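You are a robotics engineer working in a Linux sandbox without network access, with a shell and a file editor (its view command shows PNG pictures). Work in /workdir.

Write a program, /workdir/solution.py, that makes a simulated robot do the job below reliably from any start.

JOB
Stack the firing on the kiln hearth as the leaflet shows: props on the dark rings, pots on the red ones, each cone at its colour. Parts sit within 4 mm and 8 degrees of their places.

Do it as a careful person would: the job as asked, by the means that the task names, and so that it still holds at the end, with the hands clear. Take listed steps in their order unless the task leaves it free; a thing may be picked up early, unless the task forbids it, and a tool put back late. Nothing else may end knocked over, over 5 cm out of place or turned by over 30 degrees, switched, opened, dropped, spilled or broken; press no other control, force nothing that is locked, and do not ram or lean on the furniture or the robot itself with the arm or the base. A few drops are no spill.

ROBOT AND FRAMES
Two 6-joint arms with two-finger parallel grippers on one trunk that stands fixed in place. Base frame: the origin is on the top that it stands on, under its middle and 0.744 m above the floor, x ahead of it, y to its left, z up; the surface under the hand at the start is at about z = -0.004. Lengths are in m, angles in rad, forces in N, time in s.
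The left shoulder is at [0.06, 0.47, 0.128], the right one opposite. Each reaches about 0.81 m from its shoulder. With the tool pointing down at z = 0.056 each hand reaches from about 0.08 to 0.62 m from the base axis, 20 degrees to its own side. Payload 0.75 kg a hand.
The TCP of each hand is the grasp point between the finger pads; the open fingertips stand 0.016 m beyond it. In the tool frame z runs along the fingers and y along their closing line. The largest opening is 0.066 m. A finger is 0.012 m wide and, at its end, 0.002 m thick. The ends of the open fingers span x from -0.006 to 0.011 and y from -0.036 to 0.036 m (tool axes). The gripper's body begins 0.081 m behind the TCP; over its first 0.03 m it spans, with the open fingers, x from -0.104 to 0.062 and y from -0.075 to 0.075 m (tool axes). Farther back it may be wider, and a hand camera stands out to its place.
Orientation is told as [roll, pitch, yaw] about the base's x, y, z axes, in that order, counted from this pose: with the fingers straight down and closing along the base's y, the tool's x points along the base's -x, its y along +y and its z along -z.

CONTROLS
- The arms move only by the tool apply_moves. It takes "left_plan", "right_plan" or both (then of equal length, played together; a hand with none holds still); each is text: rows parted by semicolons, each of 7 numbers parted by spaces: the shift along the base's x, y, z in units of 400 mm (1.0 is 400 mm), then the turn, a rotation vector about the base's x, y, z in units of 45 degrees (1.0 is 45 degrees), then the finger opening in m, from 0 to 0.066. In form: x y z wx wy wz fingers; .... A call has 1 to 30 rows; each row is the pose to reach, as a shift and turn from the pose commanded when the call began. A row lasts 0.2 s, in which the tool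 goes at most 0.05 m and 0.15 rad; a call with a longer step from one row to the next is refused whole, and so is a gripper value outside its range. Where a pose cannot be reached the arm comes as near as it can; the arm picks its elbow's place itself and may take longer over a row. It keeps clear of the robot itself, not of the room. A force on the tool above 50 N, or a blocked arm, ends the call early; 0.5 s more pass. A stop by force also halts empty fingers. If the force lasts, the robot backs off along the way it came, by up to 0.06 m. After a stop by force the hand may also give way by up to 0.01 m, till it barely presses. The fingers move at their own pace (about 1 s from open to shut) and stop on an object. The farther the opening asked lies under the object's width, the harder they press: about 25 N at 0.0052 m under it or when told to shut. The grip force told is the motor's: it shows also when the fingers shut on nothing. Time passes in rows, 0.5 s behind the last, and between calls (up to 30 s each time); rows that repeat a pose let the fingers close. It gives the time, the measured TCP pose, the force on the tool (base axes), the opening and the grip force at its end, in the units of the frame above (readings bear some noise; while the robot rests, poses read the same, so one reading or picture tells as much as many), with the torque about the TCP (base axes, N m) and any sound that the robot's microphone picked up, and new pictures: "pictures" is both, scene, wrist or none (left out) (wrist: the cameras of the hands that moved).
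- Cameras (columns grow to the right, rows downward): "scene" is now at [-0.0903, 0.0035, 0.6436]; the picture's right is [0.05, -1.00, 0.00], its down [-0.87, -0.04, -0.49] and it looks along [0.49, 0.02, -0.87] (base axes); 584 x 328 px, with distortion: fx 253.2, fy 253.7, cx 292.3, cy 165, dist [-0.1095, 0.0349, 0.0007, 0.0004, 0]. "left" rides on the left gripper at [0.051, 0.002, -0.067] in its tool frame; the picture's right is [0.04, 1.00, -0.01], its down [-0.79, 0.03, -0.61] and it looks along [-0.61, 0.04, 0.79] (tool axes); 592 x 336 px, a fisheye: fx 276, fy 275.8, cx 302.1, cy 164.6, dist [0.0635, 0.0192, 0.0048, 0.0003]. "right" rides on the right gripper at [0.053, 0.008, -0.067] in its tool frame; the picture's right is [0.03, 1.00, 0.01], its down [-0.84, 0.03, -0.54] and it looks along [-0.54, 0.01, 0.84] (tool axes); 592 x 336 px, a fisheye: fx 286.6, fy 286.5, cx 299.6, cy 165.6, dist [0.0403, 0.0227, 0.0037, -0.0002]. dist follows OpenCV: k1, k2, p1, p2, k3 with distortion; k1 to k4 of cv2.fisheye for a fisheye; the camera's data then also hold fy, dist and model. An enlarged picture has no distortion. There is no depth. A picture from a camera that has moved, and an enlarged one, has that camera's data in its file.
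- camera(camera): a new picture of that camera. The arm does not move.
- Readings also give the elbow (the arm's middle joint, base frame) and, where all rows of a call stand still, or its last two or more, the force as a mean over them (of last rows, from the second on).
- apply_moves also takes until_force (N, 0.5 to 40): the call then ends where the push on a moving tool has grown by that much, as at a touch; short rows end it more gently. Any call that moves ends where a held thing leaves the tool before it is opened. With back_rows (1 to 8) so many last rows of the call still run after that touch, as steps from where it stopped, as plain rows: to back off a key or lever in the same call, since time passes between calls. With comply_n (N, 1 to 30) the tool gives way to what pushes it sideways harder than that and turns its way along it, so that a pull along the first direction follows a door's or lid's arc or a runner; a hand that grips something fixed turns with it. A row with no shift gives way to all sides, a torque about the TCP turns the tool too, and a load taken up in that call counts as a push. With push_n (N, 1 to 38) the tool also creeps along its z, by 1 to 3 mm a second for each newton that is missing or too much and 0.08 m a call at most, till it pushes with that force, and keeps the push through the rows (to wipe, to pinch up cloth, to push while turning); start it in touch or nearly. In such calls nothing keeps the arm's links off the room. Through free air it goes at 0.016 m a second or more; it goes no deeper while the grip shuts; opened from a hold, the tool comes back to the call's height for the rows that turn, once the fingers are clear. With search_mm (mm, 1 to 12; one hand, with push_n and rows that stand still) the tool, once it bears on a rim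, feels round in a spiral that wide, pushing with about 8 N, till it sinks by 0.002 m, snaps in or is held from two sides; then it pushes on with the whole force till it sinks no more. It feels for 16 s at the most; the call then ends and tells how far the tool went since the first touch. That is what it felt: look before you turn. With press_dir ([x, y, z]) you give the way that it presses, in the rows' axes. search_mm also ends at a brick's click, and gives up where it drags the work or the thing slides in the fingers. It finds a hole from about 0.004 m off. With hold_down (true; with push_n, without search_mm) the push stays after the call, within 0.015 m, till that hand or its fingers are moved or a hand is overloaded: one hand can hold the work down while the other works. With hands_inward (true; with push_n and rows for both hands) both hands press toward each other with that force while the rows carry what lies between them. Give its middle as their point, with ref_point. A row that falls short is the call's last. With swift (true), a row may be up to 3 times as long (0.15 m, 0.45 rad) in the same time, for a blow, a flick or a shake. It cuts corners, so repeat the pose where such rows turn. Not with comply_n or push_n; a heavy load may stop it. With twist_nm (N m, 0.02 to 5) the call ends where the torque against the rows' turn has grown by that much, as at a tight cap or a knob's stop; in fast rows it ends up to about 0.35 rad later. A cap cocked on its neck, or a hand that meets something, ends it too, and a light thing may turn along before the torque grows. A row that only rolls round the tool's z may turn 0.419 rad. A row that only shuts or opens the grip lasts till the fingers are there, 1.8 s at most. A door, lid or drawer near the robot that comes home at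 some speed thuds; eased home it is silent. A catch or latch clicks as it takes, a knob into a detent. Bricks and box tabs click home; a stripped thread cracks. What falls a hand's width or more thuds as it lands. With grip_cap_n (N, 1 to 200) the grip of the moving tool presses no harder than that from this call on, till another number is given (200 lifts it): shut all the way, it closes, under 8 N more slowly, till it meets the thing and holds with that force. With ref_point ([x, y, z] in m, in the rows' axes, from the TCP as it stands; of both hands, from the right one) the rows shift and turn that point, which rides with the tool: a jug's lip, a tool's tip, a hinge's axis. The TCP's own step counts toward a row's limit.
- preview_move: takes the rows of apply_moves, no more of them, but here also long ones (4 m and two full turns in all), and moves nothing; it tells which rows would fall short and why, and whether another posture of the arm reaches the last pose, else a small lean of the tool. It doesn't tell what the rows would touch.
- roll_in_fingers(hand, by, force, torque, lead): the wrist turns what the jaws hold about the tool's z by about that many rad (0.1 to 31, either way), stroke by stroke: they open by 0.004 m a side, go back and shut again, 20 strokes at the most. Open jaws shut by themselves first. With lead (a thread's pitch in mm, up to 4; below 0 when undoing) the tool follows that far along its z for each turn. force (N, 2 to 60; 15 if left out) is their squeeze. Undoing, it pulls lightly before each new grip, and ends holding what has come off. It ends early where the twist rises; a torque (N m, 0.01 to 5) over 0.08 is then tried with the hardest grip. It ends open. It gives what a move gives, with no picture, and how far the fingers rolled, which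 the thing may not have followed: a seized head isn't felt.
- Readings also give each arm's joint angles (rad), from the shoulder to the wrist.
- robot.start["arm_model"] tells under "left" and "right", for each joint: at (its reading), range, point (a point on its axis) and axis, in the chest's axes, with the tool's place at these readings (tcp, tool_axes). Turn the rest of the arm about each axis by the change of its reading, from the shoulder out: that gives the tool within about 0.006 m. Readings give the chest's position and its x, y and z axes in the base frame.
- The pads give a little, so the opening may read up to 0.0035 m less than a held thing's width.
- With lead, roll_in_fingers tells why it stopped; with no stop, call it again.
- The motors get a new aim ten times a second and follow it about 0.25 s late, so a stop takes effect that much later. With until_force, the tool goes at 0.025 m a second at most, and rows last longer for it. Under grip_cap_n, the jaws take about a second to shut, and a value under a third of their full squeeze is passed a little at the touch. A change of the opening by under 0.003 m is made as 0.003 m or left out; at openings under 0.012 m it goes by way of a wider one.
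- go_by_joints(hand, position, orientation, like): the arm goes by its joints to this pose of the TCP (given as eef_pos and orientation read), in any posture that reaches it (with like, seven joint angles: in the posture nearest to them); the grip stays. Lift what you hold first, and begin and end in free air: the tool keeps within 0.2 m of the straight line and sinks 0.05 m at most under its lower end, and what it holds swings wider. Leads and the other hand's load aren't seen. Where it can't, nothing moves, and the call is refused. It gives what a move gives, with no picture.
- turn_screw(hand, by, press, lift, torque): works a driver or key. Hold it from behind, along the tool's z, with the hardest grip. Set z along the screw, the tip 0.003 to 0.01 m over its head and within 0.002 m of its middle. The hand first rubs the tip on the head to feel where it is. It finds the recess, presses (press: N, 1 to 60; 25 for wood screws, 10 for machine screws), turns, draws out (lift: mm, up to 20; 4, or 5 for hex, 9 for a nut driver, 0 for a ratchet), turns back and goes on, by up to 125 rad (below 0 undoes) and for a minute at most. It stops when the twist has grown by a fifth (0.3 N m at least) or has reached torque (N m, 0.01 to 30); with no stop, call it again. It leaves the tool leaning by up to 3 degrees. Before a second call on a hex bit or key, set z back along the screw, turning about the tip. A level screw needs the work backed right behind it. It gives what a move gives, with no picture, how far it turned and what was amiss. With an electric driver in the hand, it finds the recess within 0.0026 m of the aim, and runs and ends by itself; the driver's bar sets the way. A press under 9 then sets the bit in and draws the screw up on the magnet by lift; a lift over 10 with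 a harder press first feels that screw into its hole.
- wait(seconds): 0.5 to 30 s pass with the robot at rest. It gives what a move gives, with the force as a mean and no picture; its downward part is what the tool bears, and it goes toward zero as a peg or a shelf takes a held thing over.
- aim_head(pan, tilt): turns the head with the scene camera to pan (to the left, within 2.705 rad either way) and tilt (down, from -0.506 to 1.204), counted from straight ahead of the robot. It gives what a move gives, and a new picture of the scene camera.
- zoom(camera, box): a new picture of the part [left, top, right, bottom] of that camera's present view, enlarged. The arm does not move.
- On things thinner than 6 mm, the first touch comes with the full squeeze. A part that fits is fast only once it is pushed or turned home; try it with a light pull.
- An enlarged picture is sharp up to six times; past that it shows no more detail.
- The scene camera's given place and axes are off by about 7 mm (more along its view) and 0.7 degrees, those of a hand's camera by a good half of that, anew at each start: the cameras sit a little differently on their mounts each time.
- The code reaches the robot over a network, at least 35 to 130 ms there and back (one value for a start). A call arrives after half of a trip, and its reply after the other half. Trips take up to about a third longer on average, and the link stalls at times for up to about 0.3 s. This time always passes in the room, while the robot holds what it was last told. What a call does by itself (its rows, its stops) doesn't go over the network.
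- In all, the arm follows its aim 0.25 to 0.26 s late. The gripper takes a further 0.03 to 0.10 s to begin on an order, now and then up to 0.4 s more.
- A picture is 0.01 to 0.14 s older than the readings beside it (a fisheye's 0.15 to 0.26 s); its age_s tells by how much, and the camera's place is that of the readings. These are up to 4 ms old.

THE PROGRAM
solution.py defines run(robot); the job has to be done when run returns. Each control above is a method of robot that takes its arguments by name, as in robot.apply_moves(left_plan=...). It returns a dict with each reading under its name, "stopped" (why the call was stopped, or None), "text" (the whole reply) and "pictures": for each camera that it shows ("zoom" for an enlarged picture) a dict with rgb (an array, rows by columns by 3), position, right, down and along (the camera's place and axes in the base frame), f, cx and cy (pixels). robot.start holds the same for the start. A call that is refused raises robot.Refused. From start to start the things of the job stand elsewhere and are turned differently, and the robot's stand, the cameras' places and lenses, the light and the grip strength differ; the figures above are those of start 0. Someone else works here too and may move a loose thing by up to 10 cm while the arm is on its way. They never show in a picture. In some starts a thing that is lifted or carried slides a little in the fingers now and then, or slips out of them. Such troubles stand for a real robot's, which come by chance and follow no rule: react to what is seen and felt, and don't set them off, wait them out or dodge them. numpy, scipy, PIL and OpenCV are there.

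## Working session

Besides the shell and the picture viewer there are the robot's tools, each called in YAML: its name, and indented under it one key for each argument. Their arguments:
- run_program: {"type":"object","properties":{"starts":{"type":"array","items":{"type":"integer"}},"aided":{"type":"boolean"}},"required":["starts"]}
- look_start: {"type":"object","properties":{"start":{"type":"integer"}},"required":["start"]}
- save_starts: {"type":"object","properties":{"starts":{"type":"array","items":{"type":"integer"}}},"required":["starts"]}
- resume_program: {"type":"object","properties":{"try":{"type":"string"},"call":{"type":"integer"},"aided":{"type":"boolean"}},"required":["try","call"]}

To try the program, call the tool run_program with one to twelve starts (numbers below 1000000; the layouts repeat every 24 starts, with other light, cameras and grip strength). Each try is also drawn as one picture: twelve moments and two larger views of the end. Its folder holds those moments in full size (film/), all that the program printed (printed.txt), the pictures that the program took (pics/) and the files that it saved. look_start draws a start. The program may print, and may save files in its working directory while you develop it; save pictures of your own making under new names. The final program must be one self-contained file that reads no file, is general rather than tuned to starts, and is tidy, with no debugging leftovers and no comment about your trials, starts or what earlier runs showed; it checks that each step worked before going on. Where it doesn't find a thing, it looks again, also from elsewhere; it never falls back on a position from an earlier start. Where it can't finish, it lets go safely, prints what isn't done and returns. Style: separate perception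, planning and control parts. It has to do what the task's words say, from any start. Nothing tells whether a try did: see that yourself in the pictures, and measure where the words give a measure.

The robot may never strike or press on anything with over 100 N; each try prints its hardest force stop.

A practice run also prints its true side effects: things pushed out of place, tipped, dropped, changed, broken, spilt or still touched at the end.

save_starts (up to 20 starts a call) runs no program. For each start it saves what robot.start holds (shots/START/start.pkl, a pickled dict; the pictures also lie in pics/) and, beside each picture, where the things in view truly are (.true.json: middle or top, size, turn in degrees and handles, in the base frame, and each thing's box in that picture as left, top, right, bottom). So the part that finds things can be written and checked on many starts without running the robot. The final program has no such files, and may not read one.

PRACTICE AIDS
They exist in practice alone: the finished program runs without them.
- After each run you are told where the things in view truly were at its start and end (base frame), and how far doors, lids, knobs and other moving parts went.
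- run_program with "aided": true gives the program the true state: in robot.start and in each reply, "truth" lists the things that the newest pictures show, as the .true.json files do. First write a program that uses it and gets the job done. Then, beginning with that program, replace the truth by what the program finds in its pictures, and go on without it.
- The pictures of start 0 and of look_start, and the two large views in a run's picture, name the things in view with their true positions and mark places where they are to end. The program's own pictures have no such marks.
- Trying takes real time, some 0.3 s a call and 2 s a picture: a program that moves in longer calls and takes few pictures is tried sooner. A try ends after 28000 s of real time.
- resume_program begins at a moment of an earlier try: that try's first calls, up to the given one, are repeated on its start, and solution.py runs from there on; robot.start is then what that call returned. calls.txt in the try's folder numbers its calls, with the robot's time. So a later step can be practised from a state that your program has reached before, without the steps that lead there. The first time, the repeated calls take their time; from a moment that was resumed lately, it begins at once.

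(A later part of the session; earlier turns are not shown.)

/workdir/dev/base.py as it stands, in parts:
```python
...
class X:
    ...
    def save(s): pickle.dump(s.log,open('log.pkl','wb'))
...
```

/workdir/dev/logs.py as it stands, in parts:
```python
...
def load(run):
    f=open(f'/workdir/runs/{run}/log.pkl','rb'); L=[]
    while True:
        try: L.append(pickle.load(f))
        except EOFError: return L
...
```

View /tmp/v.png

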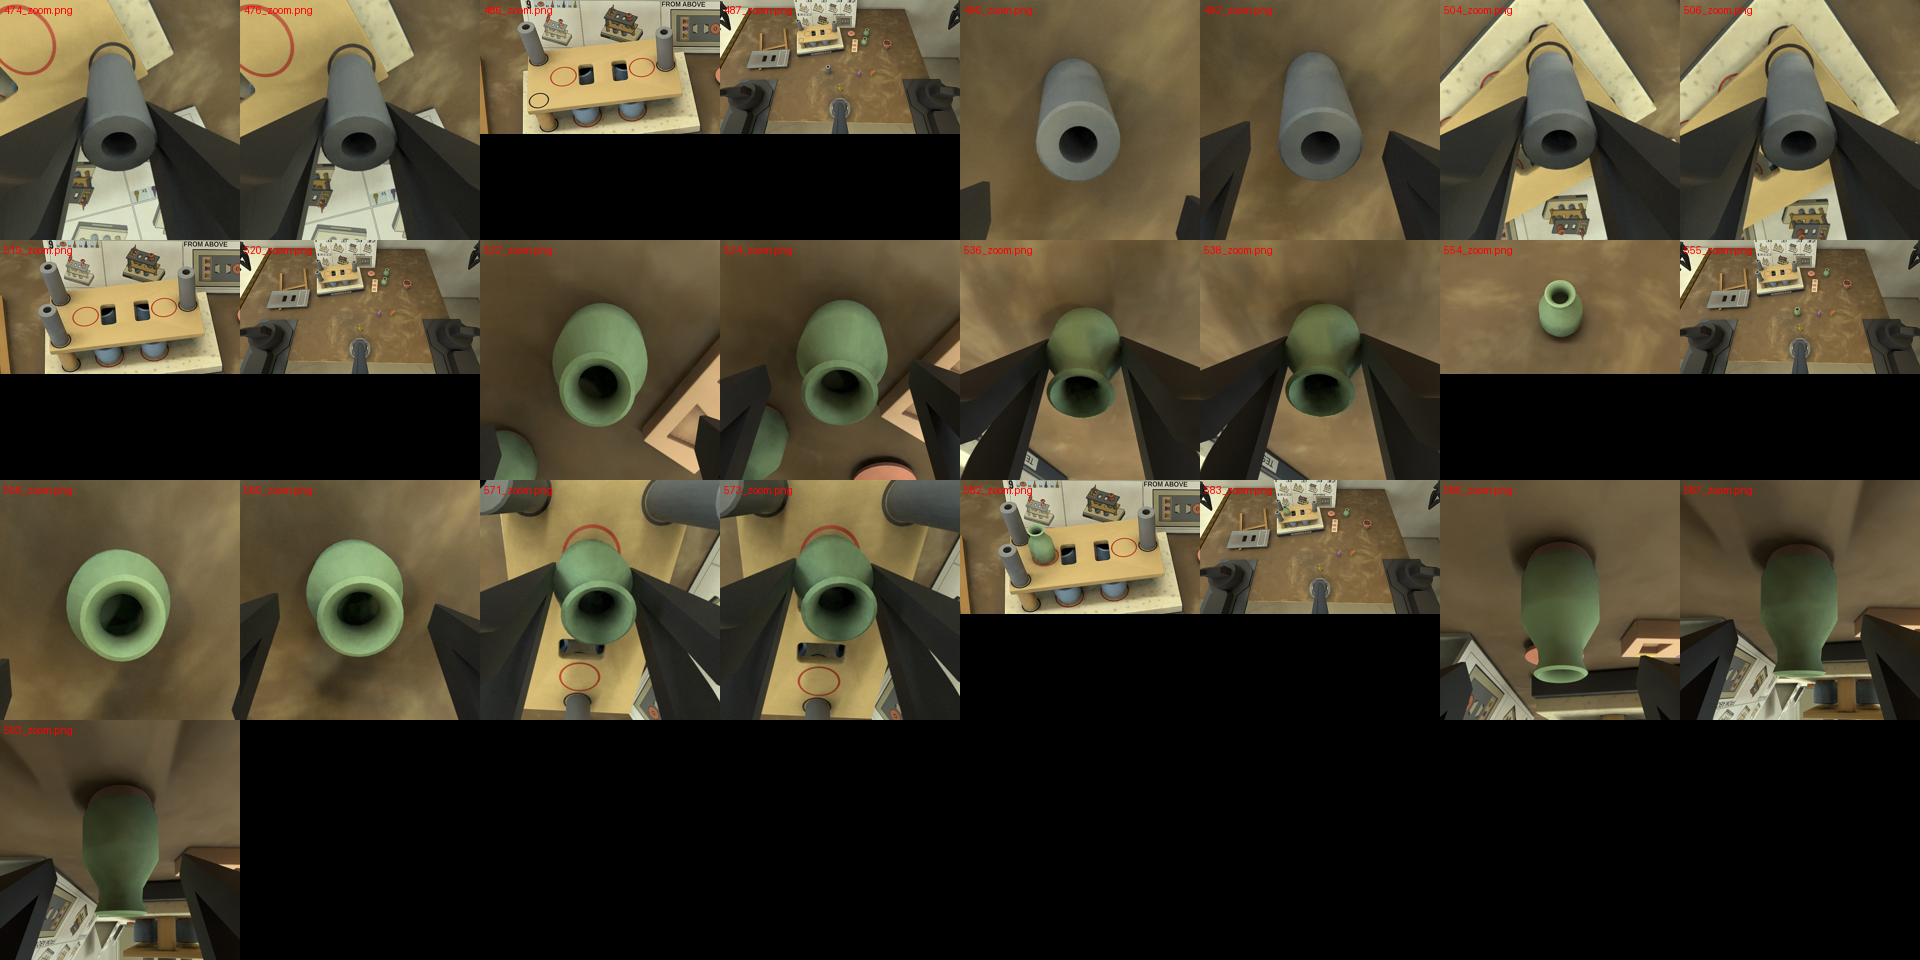

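```bash
cd /workdir && sed -n 534,582p runs/039_start16/calls.txt | tr '\n' ';'; python3 - <<'E'
import glob
from PIL import Image,ImageDraw
num=lambda f:int(f.split('/')[-1].split('_')[0])
fs=sorted(glob.glob('runs/039_start16/pics/*_zoom.png'),key=num)
sel=[f for f in fs if 586<num(f)<672]
print(len(sel))
cols=6; S=320; W=Image.new('RGB',(S*cols,S*((len(sel)+cols-1)//cols)))
for i,f in enumerate(sel):
    im=Image.open(f).convert('RGB'); im.thumbnail((S,S)); ImageDraw.Draw(im).text((4,4),f.split('/')[-1],fill=(255,0,0)); W.paste(im,(S*(i%cols),S*(i//cols)))
W.save('/tmp/v.png')
E
```

```text
534 803.5 s zoom;535 804.0 s zoom;536 810.0 s apply_moves;537 810.1 s zoom;538 812.4 s apply_moves;539 812.4 s zoom;540 813.5 s apply_moves;541 814.5 s apply_moves;542 815.5 s apply_moves;543 816.5 s apply_moves;544 818.3 s apply_moves;545 818.4 s zoom;546 819.5 s apply_moves;547 820.5 s apply_moves;548 821.5 s apply_moves;549 822.5 s apply_moves;550 823.5 s apply_moves;551 824.5 s apply_moves;552 825.5 s apply_moves;553 826.5 s apply_moves;554 827.5 s apply_moves;555 829.1 s apply_moves;556 830.9 s apply_moves;557 833.5 s apply_moves;558 836.5 s apply_moves;559 838.5 s apply_moves;560 840.3 s apply_moves;561 840.4 s zoom;562 843.7 s apply_moves;563 843.8 s zoom;564 847.2 s apply_moves;565 851.4 s apply_moves;566 853.8 s apply_moves;567 854.8 s apply_moves;568 855.8 s apply_moves;569 856.8 s apply_moves;570 857.8 s apply_moves;571 858.8 s apply_moves;572 859.8 s apply_moves;573 860.8 s apply_moves;574 862.8 s apply_moves;575 864.6 s apply_moves;576 866.8 s apply_moves;577 868.6 s apply_moves;578 875.2 s apply_moves;579 876.2 s apply_moves;580 876.3 s zoom;581 876.4 s zoom;582 876.5 s zoom;22
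```

View /tmp/v.png

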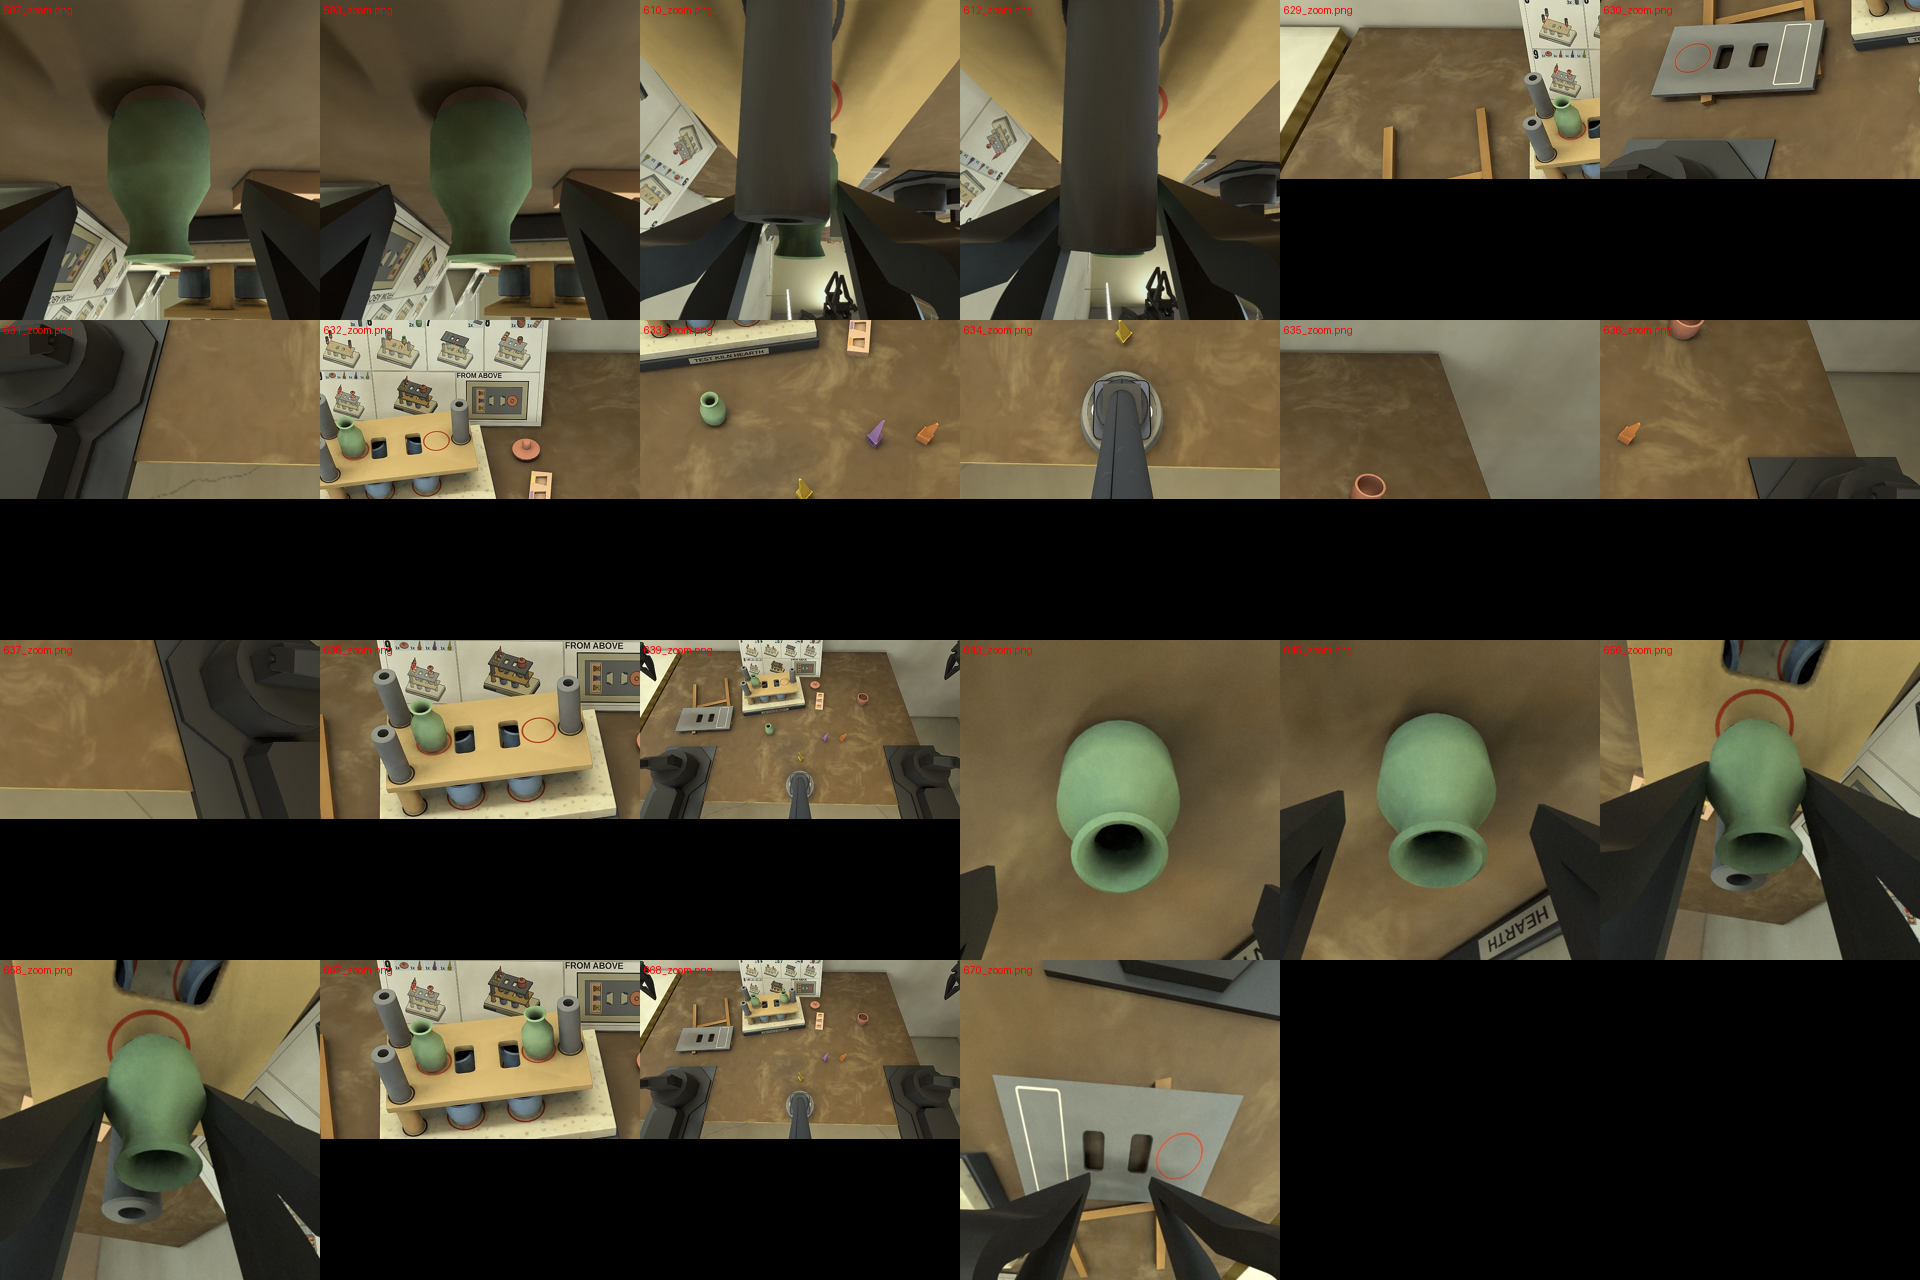

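```bash
cd /workdir && python3 - <<'E'
from PIL import Image,ImageDraw
for k in range(4):
    W=Image.new('RGB',(1920,3*450))
    for j in range(3):
        s=12+3*k+j
        im=Image.open(f'runs/039_start{s}/film.png').convert('RGB').crop((0,620,1280,920)).resize((1920,450),Image.LANCZOS)
        ImageDraw.Draw(im).text((4,4),str(s),fill=(255,255,255)); W.paste(im,(0,450*j))
    W.save(f'/tmp/t{k}.png')
E
```

```text
(no output)
```

View /tmp/t0.png

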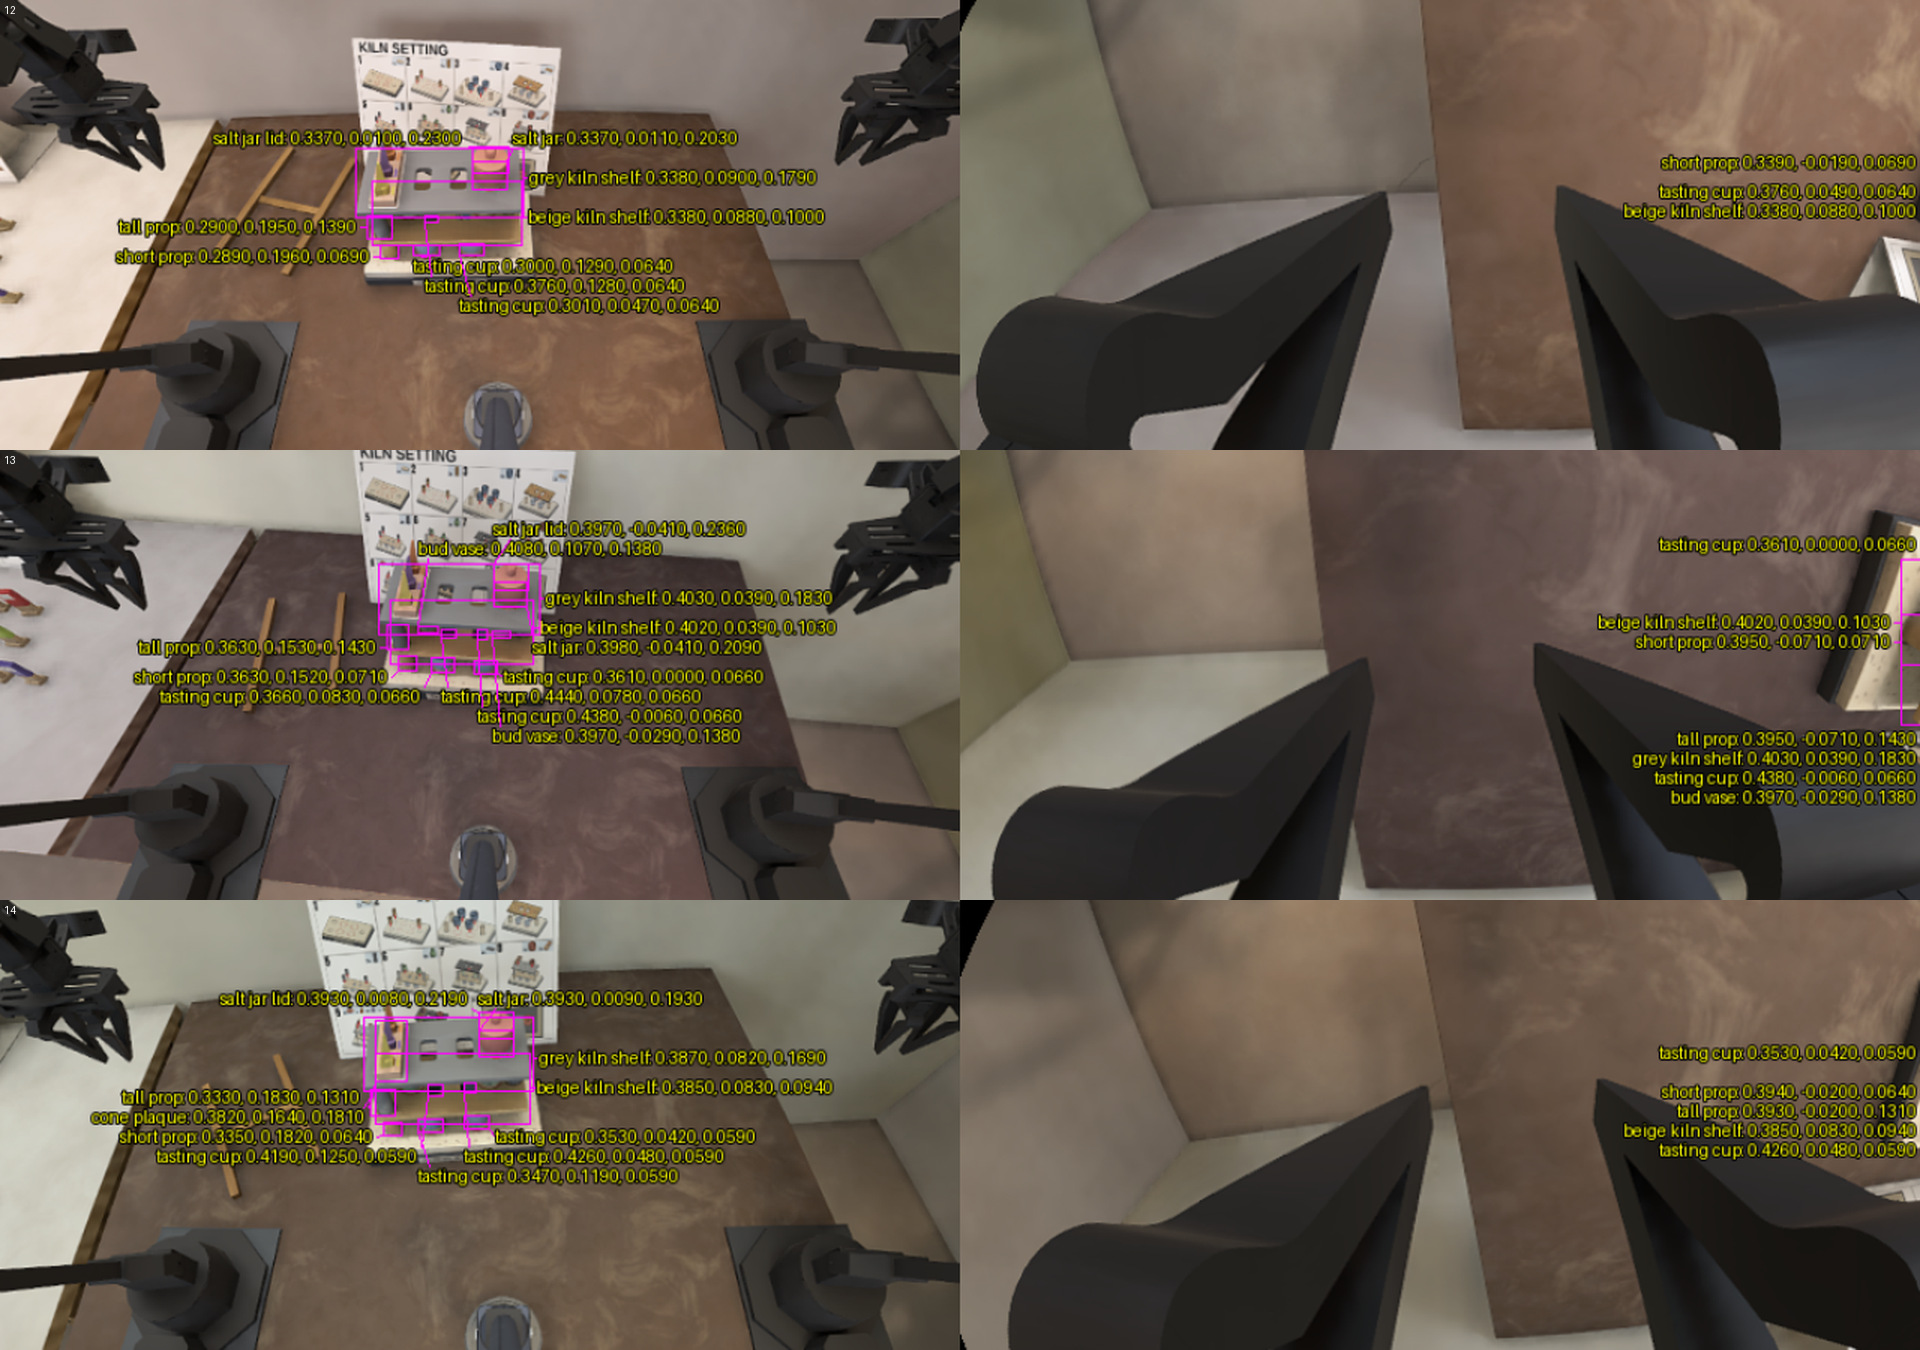

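View /tmp/t1.png

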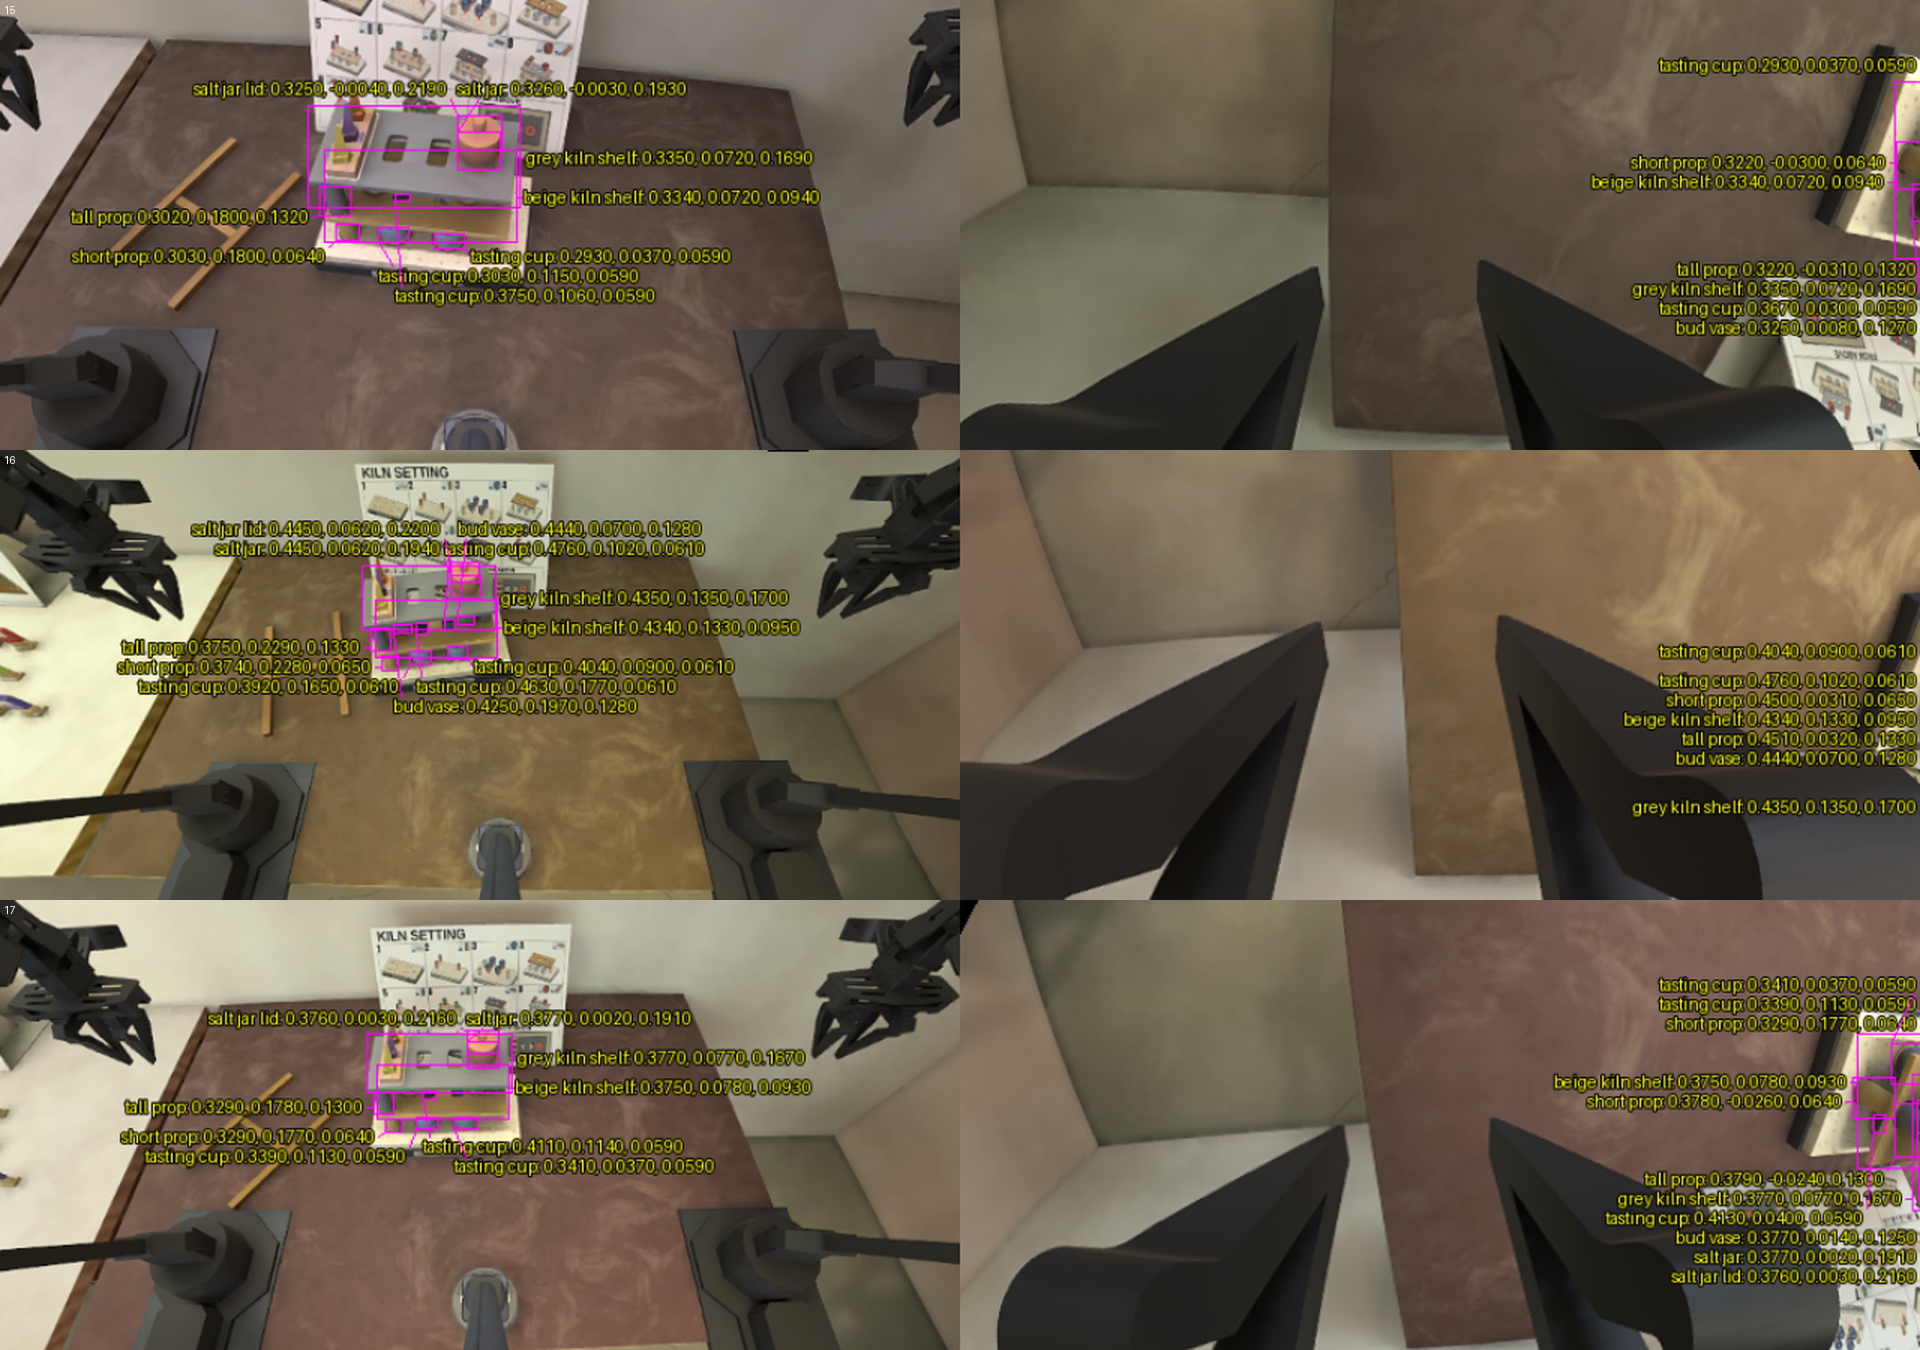

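View /tmp/t2.png

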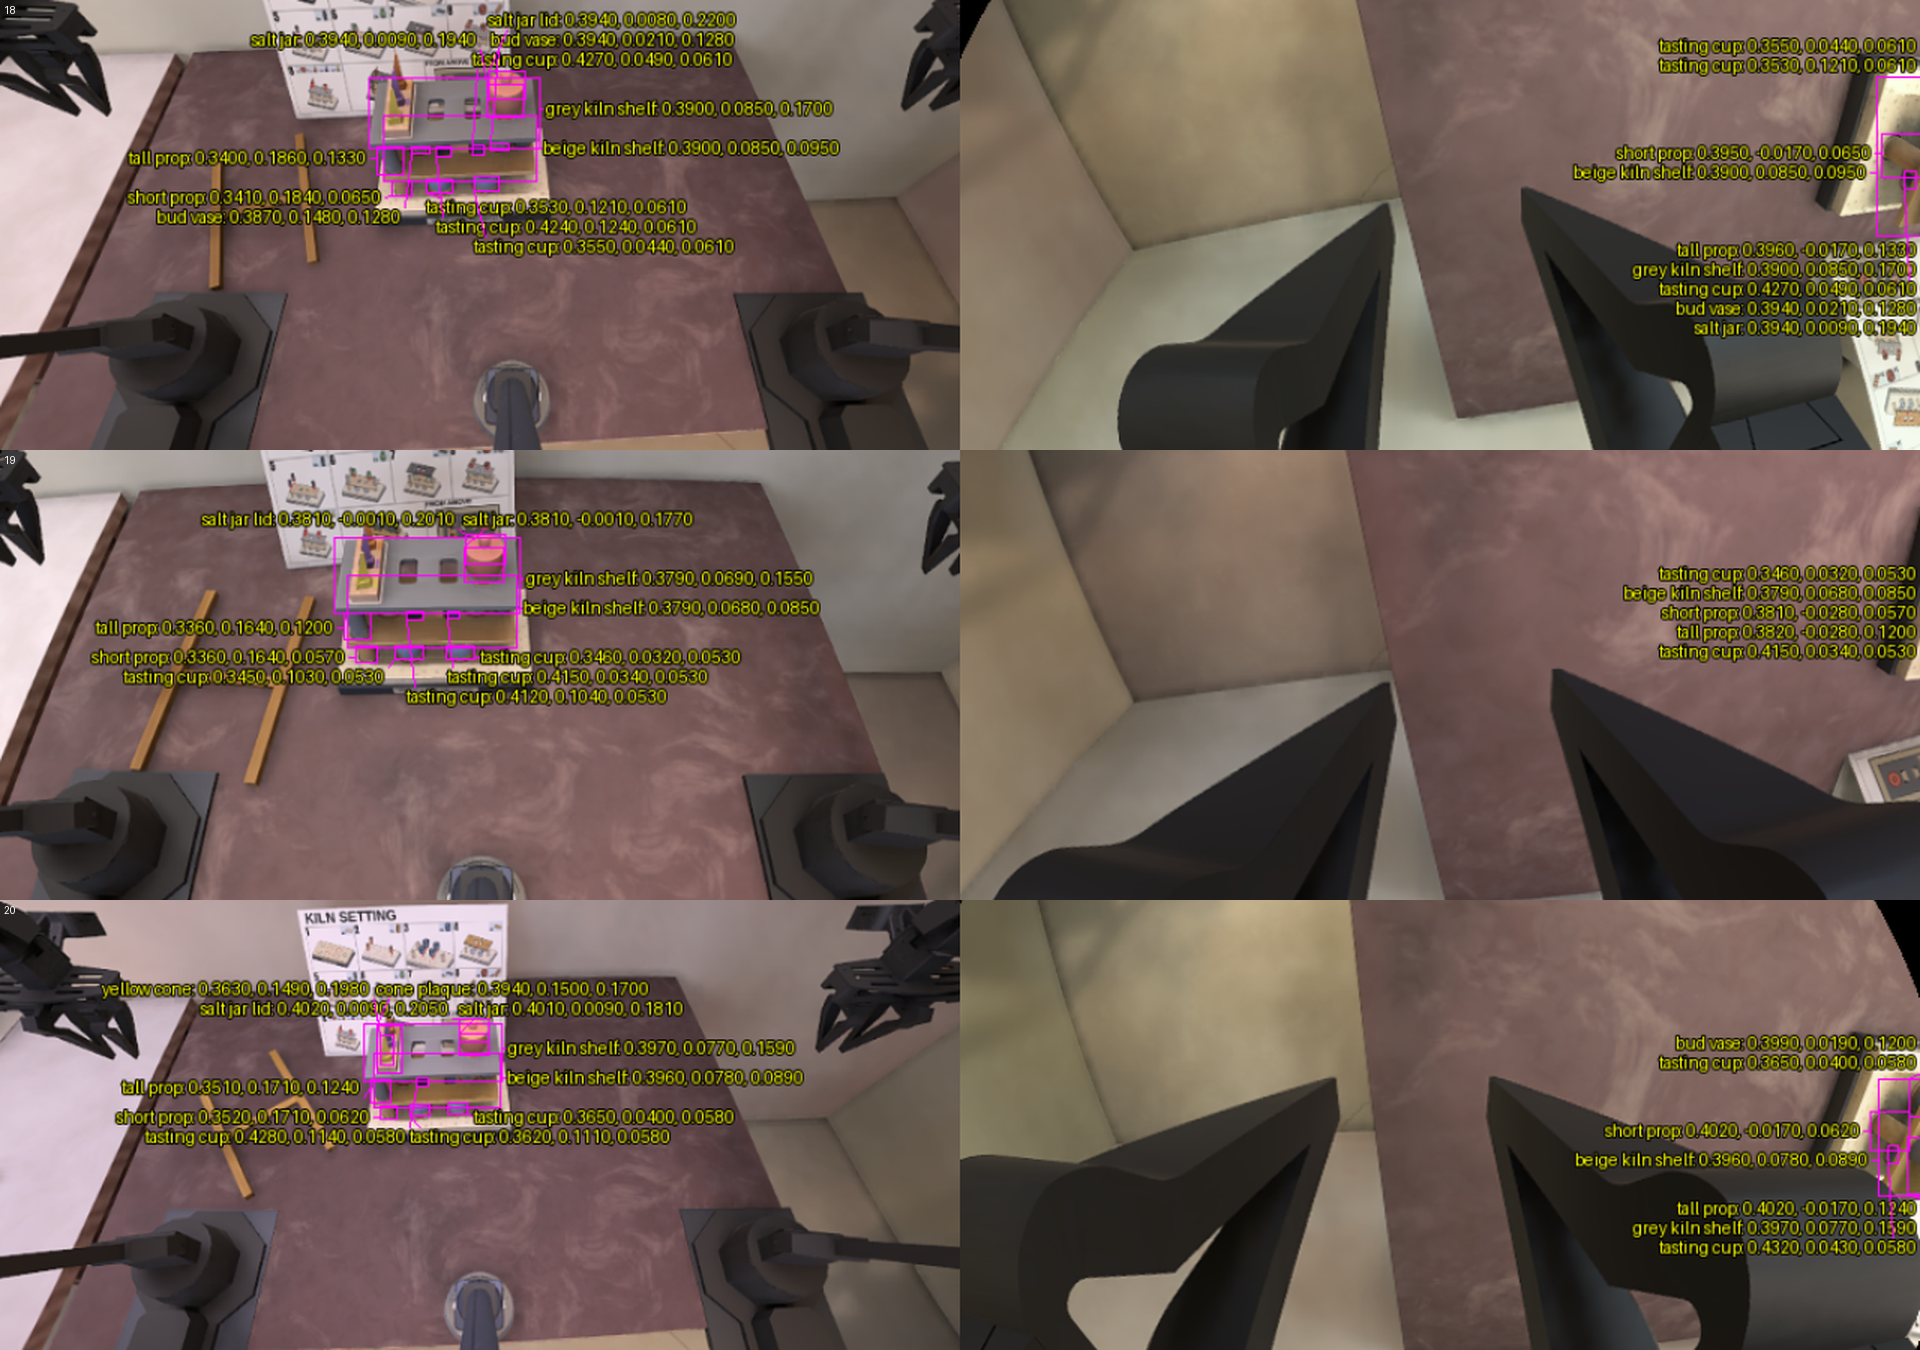

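View /tmp/t3.png

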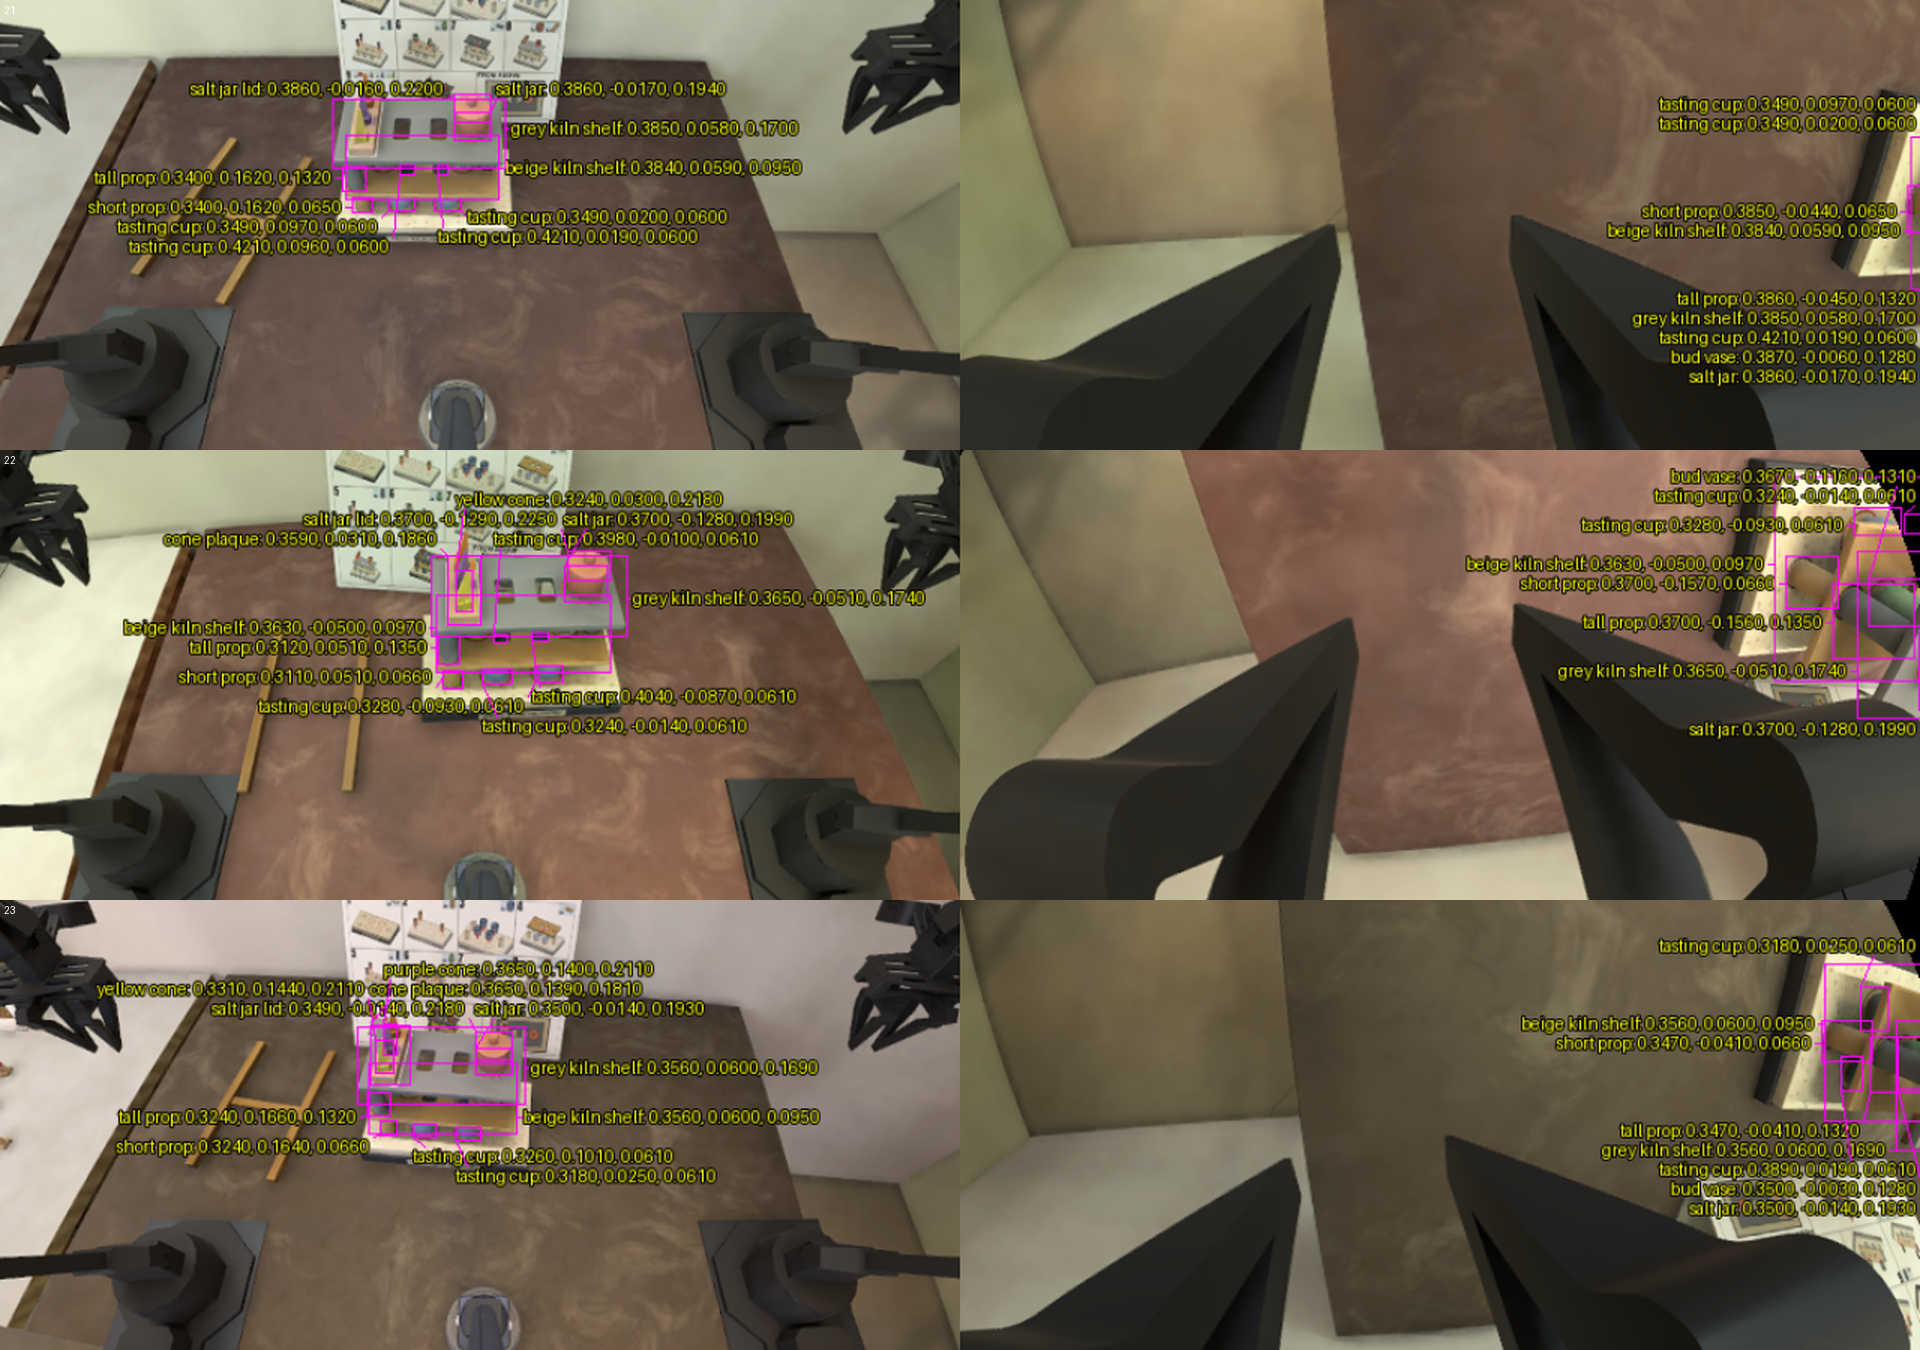

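```bash
cd /workdir && cat > /tmp/m.py <<'E'
import numpy as np
D={12:"l337,10 j337,11 g338,90 b338,88 t290,195 s289,196 c300,129 c376,128 c301,47 s339,-19 c376,49",
13:"l397,-41 v408,107 g403,39 b402,39 j398,-41 t363,153 s363,152 c361,0 c366,83 c444,78 c438,-6 v397,-29 s395,-71 t395,-71",
14:"l393,8 j393,9 g387,82 b385,83 t333,183 h382,164 s335,182 c419,125 c353,42 c426,48 c347,119 s394,-20 t393,-20",
15:"l325,-4 j326,-3 g335,72 b334,72 t302,180 s303,180 c293,37 c303,115 c375,106 s322,-30 t322,-31 c367,30 v325,8",
16:"l445,62 j445,62 v444,70 c476,102 g435,135 b434,133 t375,229 s374,228 c404,90 c392,165 c463,177 v425,197 s450,31 t451,32",
17:"l376,3 j377,2 g377,77 b375,78 t329,178 s329,177 c339,113 c411,114 c341,37 s378,-26 t379,-24 c413,40 v377,14",
18:"l394,8 j394,9 v394,21 c427,49 g390,85 b390,85 t340,186 s341,184 v387,148 c353,121 c424,124 c355,44 s395,-17 t396,-17",
19:"l381,-1 j381,-1 g379,69 b379,68 t336,164 s336,164 c345,103 c346,32 c415,34 c412,104 s381,-28 t382,-28",
20:"k363,149 h394,150 l402,9 j401,9 g397,77 b396,78 t351,171 s352,171 c365,40 c428,114 c362,111 v399,19 s402,-17 t402,-17 c432,43",
21:"l386,-16 j386,-17 g385,58 b384,59 t340,162 s340,162 c349,97 c421,96 c349,20 c421,19 s385,-44 t386,-45 v387,-6",
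22:"k324,30 l370,-129 j370,-128 h359,31 c398,-10 g365,-51 b363,-50 t312,51 s311,51 c328,-93 c404,-87 c324,-14 v367,-116 s370,-157 t370,-156",
23:"k365,140 k331,144 h365,139 l349,-14 j350,-14 g356,60 b356,60 t324,166 s324,164 c326,101 c318,25 s347,-41 t347,-41 c389,19 v350,-3"}
P=[-102+44j,-102-44j,102]
S=dict(s=P,t=P,c=[-38+36j,38+36j,-38-36j,38-36j],v=[-63,63],b=[0],g=[0],j=[74.3],l=[74.3],h=[-80.2],k=[-80.2+34j,-80.2,-80.2-34j])
for n,t in D.items():
    T=[(w[0],complex(*map(float,w[1:].split(',')))) for w in t.split()]; d=dict(T)
    o=d['b']; a=(d['j']-o)/74.3
    M=[min(S[k],key=lambda p:abs(o+a*p-z)) for k,z in T]
    low=[i for i,(k,_) in enumerate(T) if k in 'sc']
    o,a=np.linalg.lstsq(np.array([[1,M[i]] for i in low],complex),np.array([T[i][1] for i in low]),rcond=None)[0]
    print(n,len(T),round(abs(a),3),sorted([(round(float(abs(o+a*m-z)),1),k) for m,(k,z) in zip(M,T)],reverse=True)[:4])
E
python3 /tmp/m.py
python3 - <<'E'
import glob,json,numpy as np
from PIL import Image,ImageDraw
num=lambda f:int(f.split('/')[-1].split('_')[0])
for s in (12,):
    fs=[f for f in sorted(glob.glob(f'runs/039_start{s}/pics/*_zoom.png'),key=num) if Image.open(f).size[1]<400]
    print([(num(f),round(json.load(open(f[:-3]+'json'))['f'])) for f in fs])
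E
```

```text
12 11 1.057 [(2.2, 'j'), (1.9, 'l'), (1.6, 'g'), (1.2, 'c')]
13 14 1.083 [(1.3, 'j'), (1.1, 'c'), (0.9, 'v'), (0.9, 't')]
14 13 1.01 [(1.8, 'h'), (1.4, 't'), (1.4, 'g'), (1.4, 'b')]
15 13 1.014 [(2.1, 'v'), (1.5, 'l'), (1.4, 'c'), (0.9, 'c')]
16 14 1.009 [(2.8, 'l'), (2.8, 'j'), (2.0, 'g'), (1.8, 't')]
17 13 0.999 [(2.1, 'l'), (2.1, 'b'), (1.9, 't'), (1.5, 'g')]
18 14 0.997 [(2.6, 'l'), (2.3, 't'), (1.6, 'j'), (1.4, 'v')]
19 12 0.942 [(1.3, 'c'), (1.0, 'c'), (0.8, 'g'), (0.7, 't')]
20 15 0.931 [(2.0, 'l'), (2.0, 'h'), (1.8, 'k'), (1.2, 'b')]
21 13 1.009 [(2.3, 'v'), (1.4, 'l'), (1.3, 't'), (1.2, 'j')]
22 15 1.036 [(1.9, 'l'), (1.6, 'j'), (1.6, 'g'), (1.3, 'c')]
23 15 0.989 [(2.3, 'k'), (1.7, 't'), (1.6, 'k'), (1.4, 'g')]
[(5, 839), (6, 863), (7, 839), (8, 834), (9, 855), (10, 834), (11, 832), (12, 851), (13, 831), (14, 287), (57, 287), (93, 1911), (94, 287), (127, 1352), (128, 287), (161, 1224), (162, 287), (199, 1224), (200, 287), (230, 1224), (231, 287), (265, 1224), (266, 287), (297, 1224), (298, 287), (327, 1201), (328, 287), (356, 1162), (357, 287), (386, 988), (387, 287), (413, 988), (414, 287), (444, 988), (445, 287), (470, 988), (471, 287), (505, 988), (506, 287), (535, 988), (536, 287), (564, 1065), (565, 287), (595, 1065), (596, 287), (632, 1065), (633, 287), (664, 1924), (665, 287), (706, 1065), (707, 287), (744, 1065), (745, 287), (746, 1674), (783, 925), (784, 287), (813, 1932), (814, 287), (847, 925), (848, 287), (876, 1947), (877, 287), (911, 925), (912, 287)]
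```

```bash
cd /workdir && python3 - <<'E'
import glob,json,numpy as np,cv2
from collections import defaultdict
from PIL import Image,ImageDraw
num=lambda f:int(f.split('/')[-1].split('_')[0])
A=[];B=[]
for s in range(12,24):
    fs=[f for f in sorted(glob.glob(f'runs/039_start{s}/pics/*_zoom.png'),key=num) if Image.open(f).size[1]<400]
    key=lambda f:round(json.load(open(f[:-3]+'json'))['f'])
    skip={key(f) for f in fs[:10]}
    G=defaultdict(list)
    for f in fs:
        if key(f) not in skip: G[key(f)].append(f)
    big=[v for v in G.values() if len(v)>=4]
    print(s,[(key(v[0]),len(v),num(v[-1])) for v in big])
    A.append((s,big[0][-1])); B.append((s,big[1][-1]))
for name,L in (('a',A),('b',B)):
    W=Image.new('RGB',(584*3,327*4))
    for i,(s,f) in enumerate(L):
        im=Image.open(f).convert('RGB'); ImageDraw.Draw(im).text((4,4),f'{s} {num(f)}',fill=(0,0,255)); W.paste(im,(584*(i%3),327*(i//3)))
    W.save(f'/tmp/{name}.png')
E
```

```text
12 [(1224, 5, 297), (988, 6, 535), (1065, 5, 744)]
13 [(1252, 4, 306), (967, 4, 482)]
14 [(1276, 5, 310), (1040, 4, 500), (1130, 4, 678)]
15 []Traceback (most recent call last):
  File "<stdin>", line 15, in <module>
IndexError: list index out of range
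```

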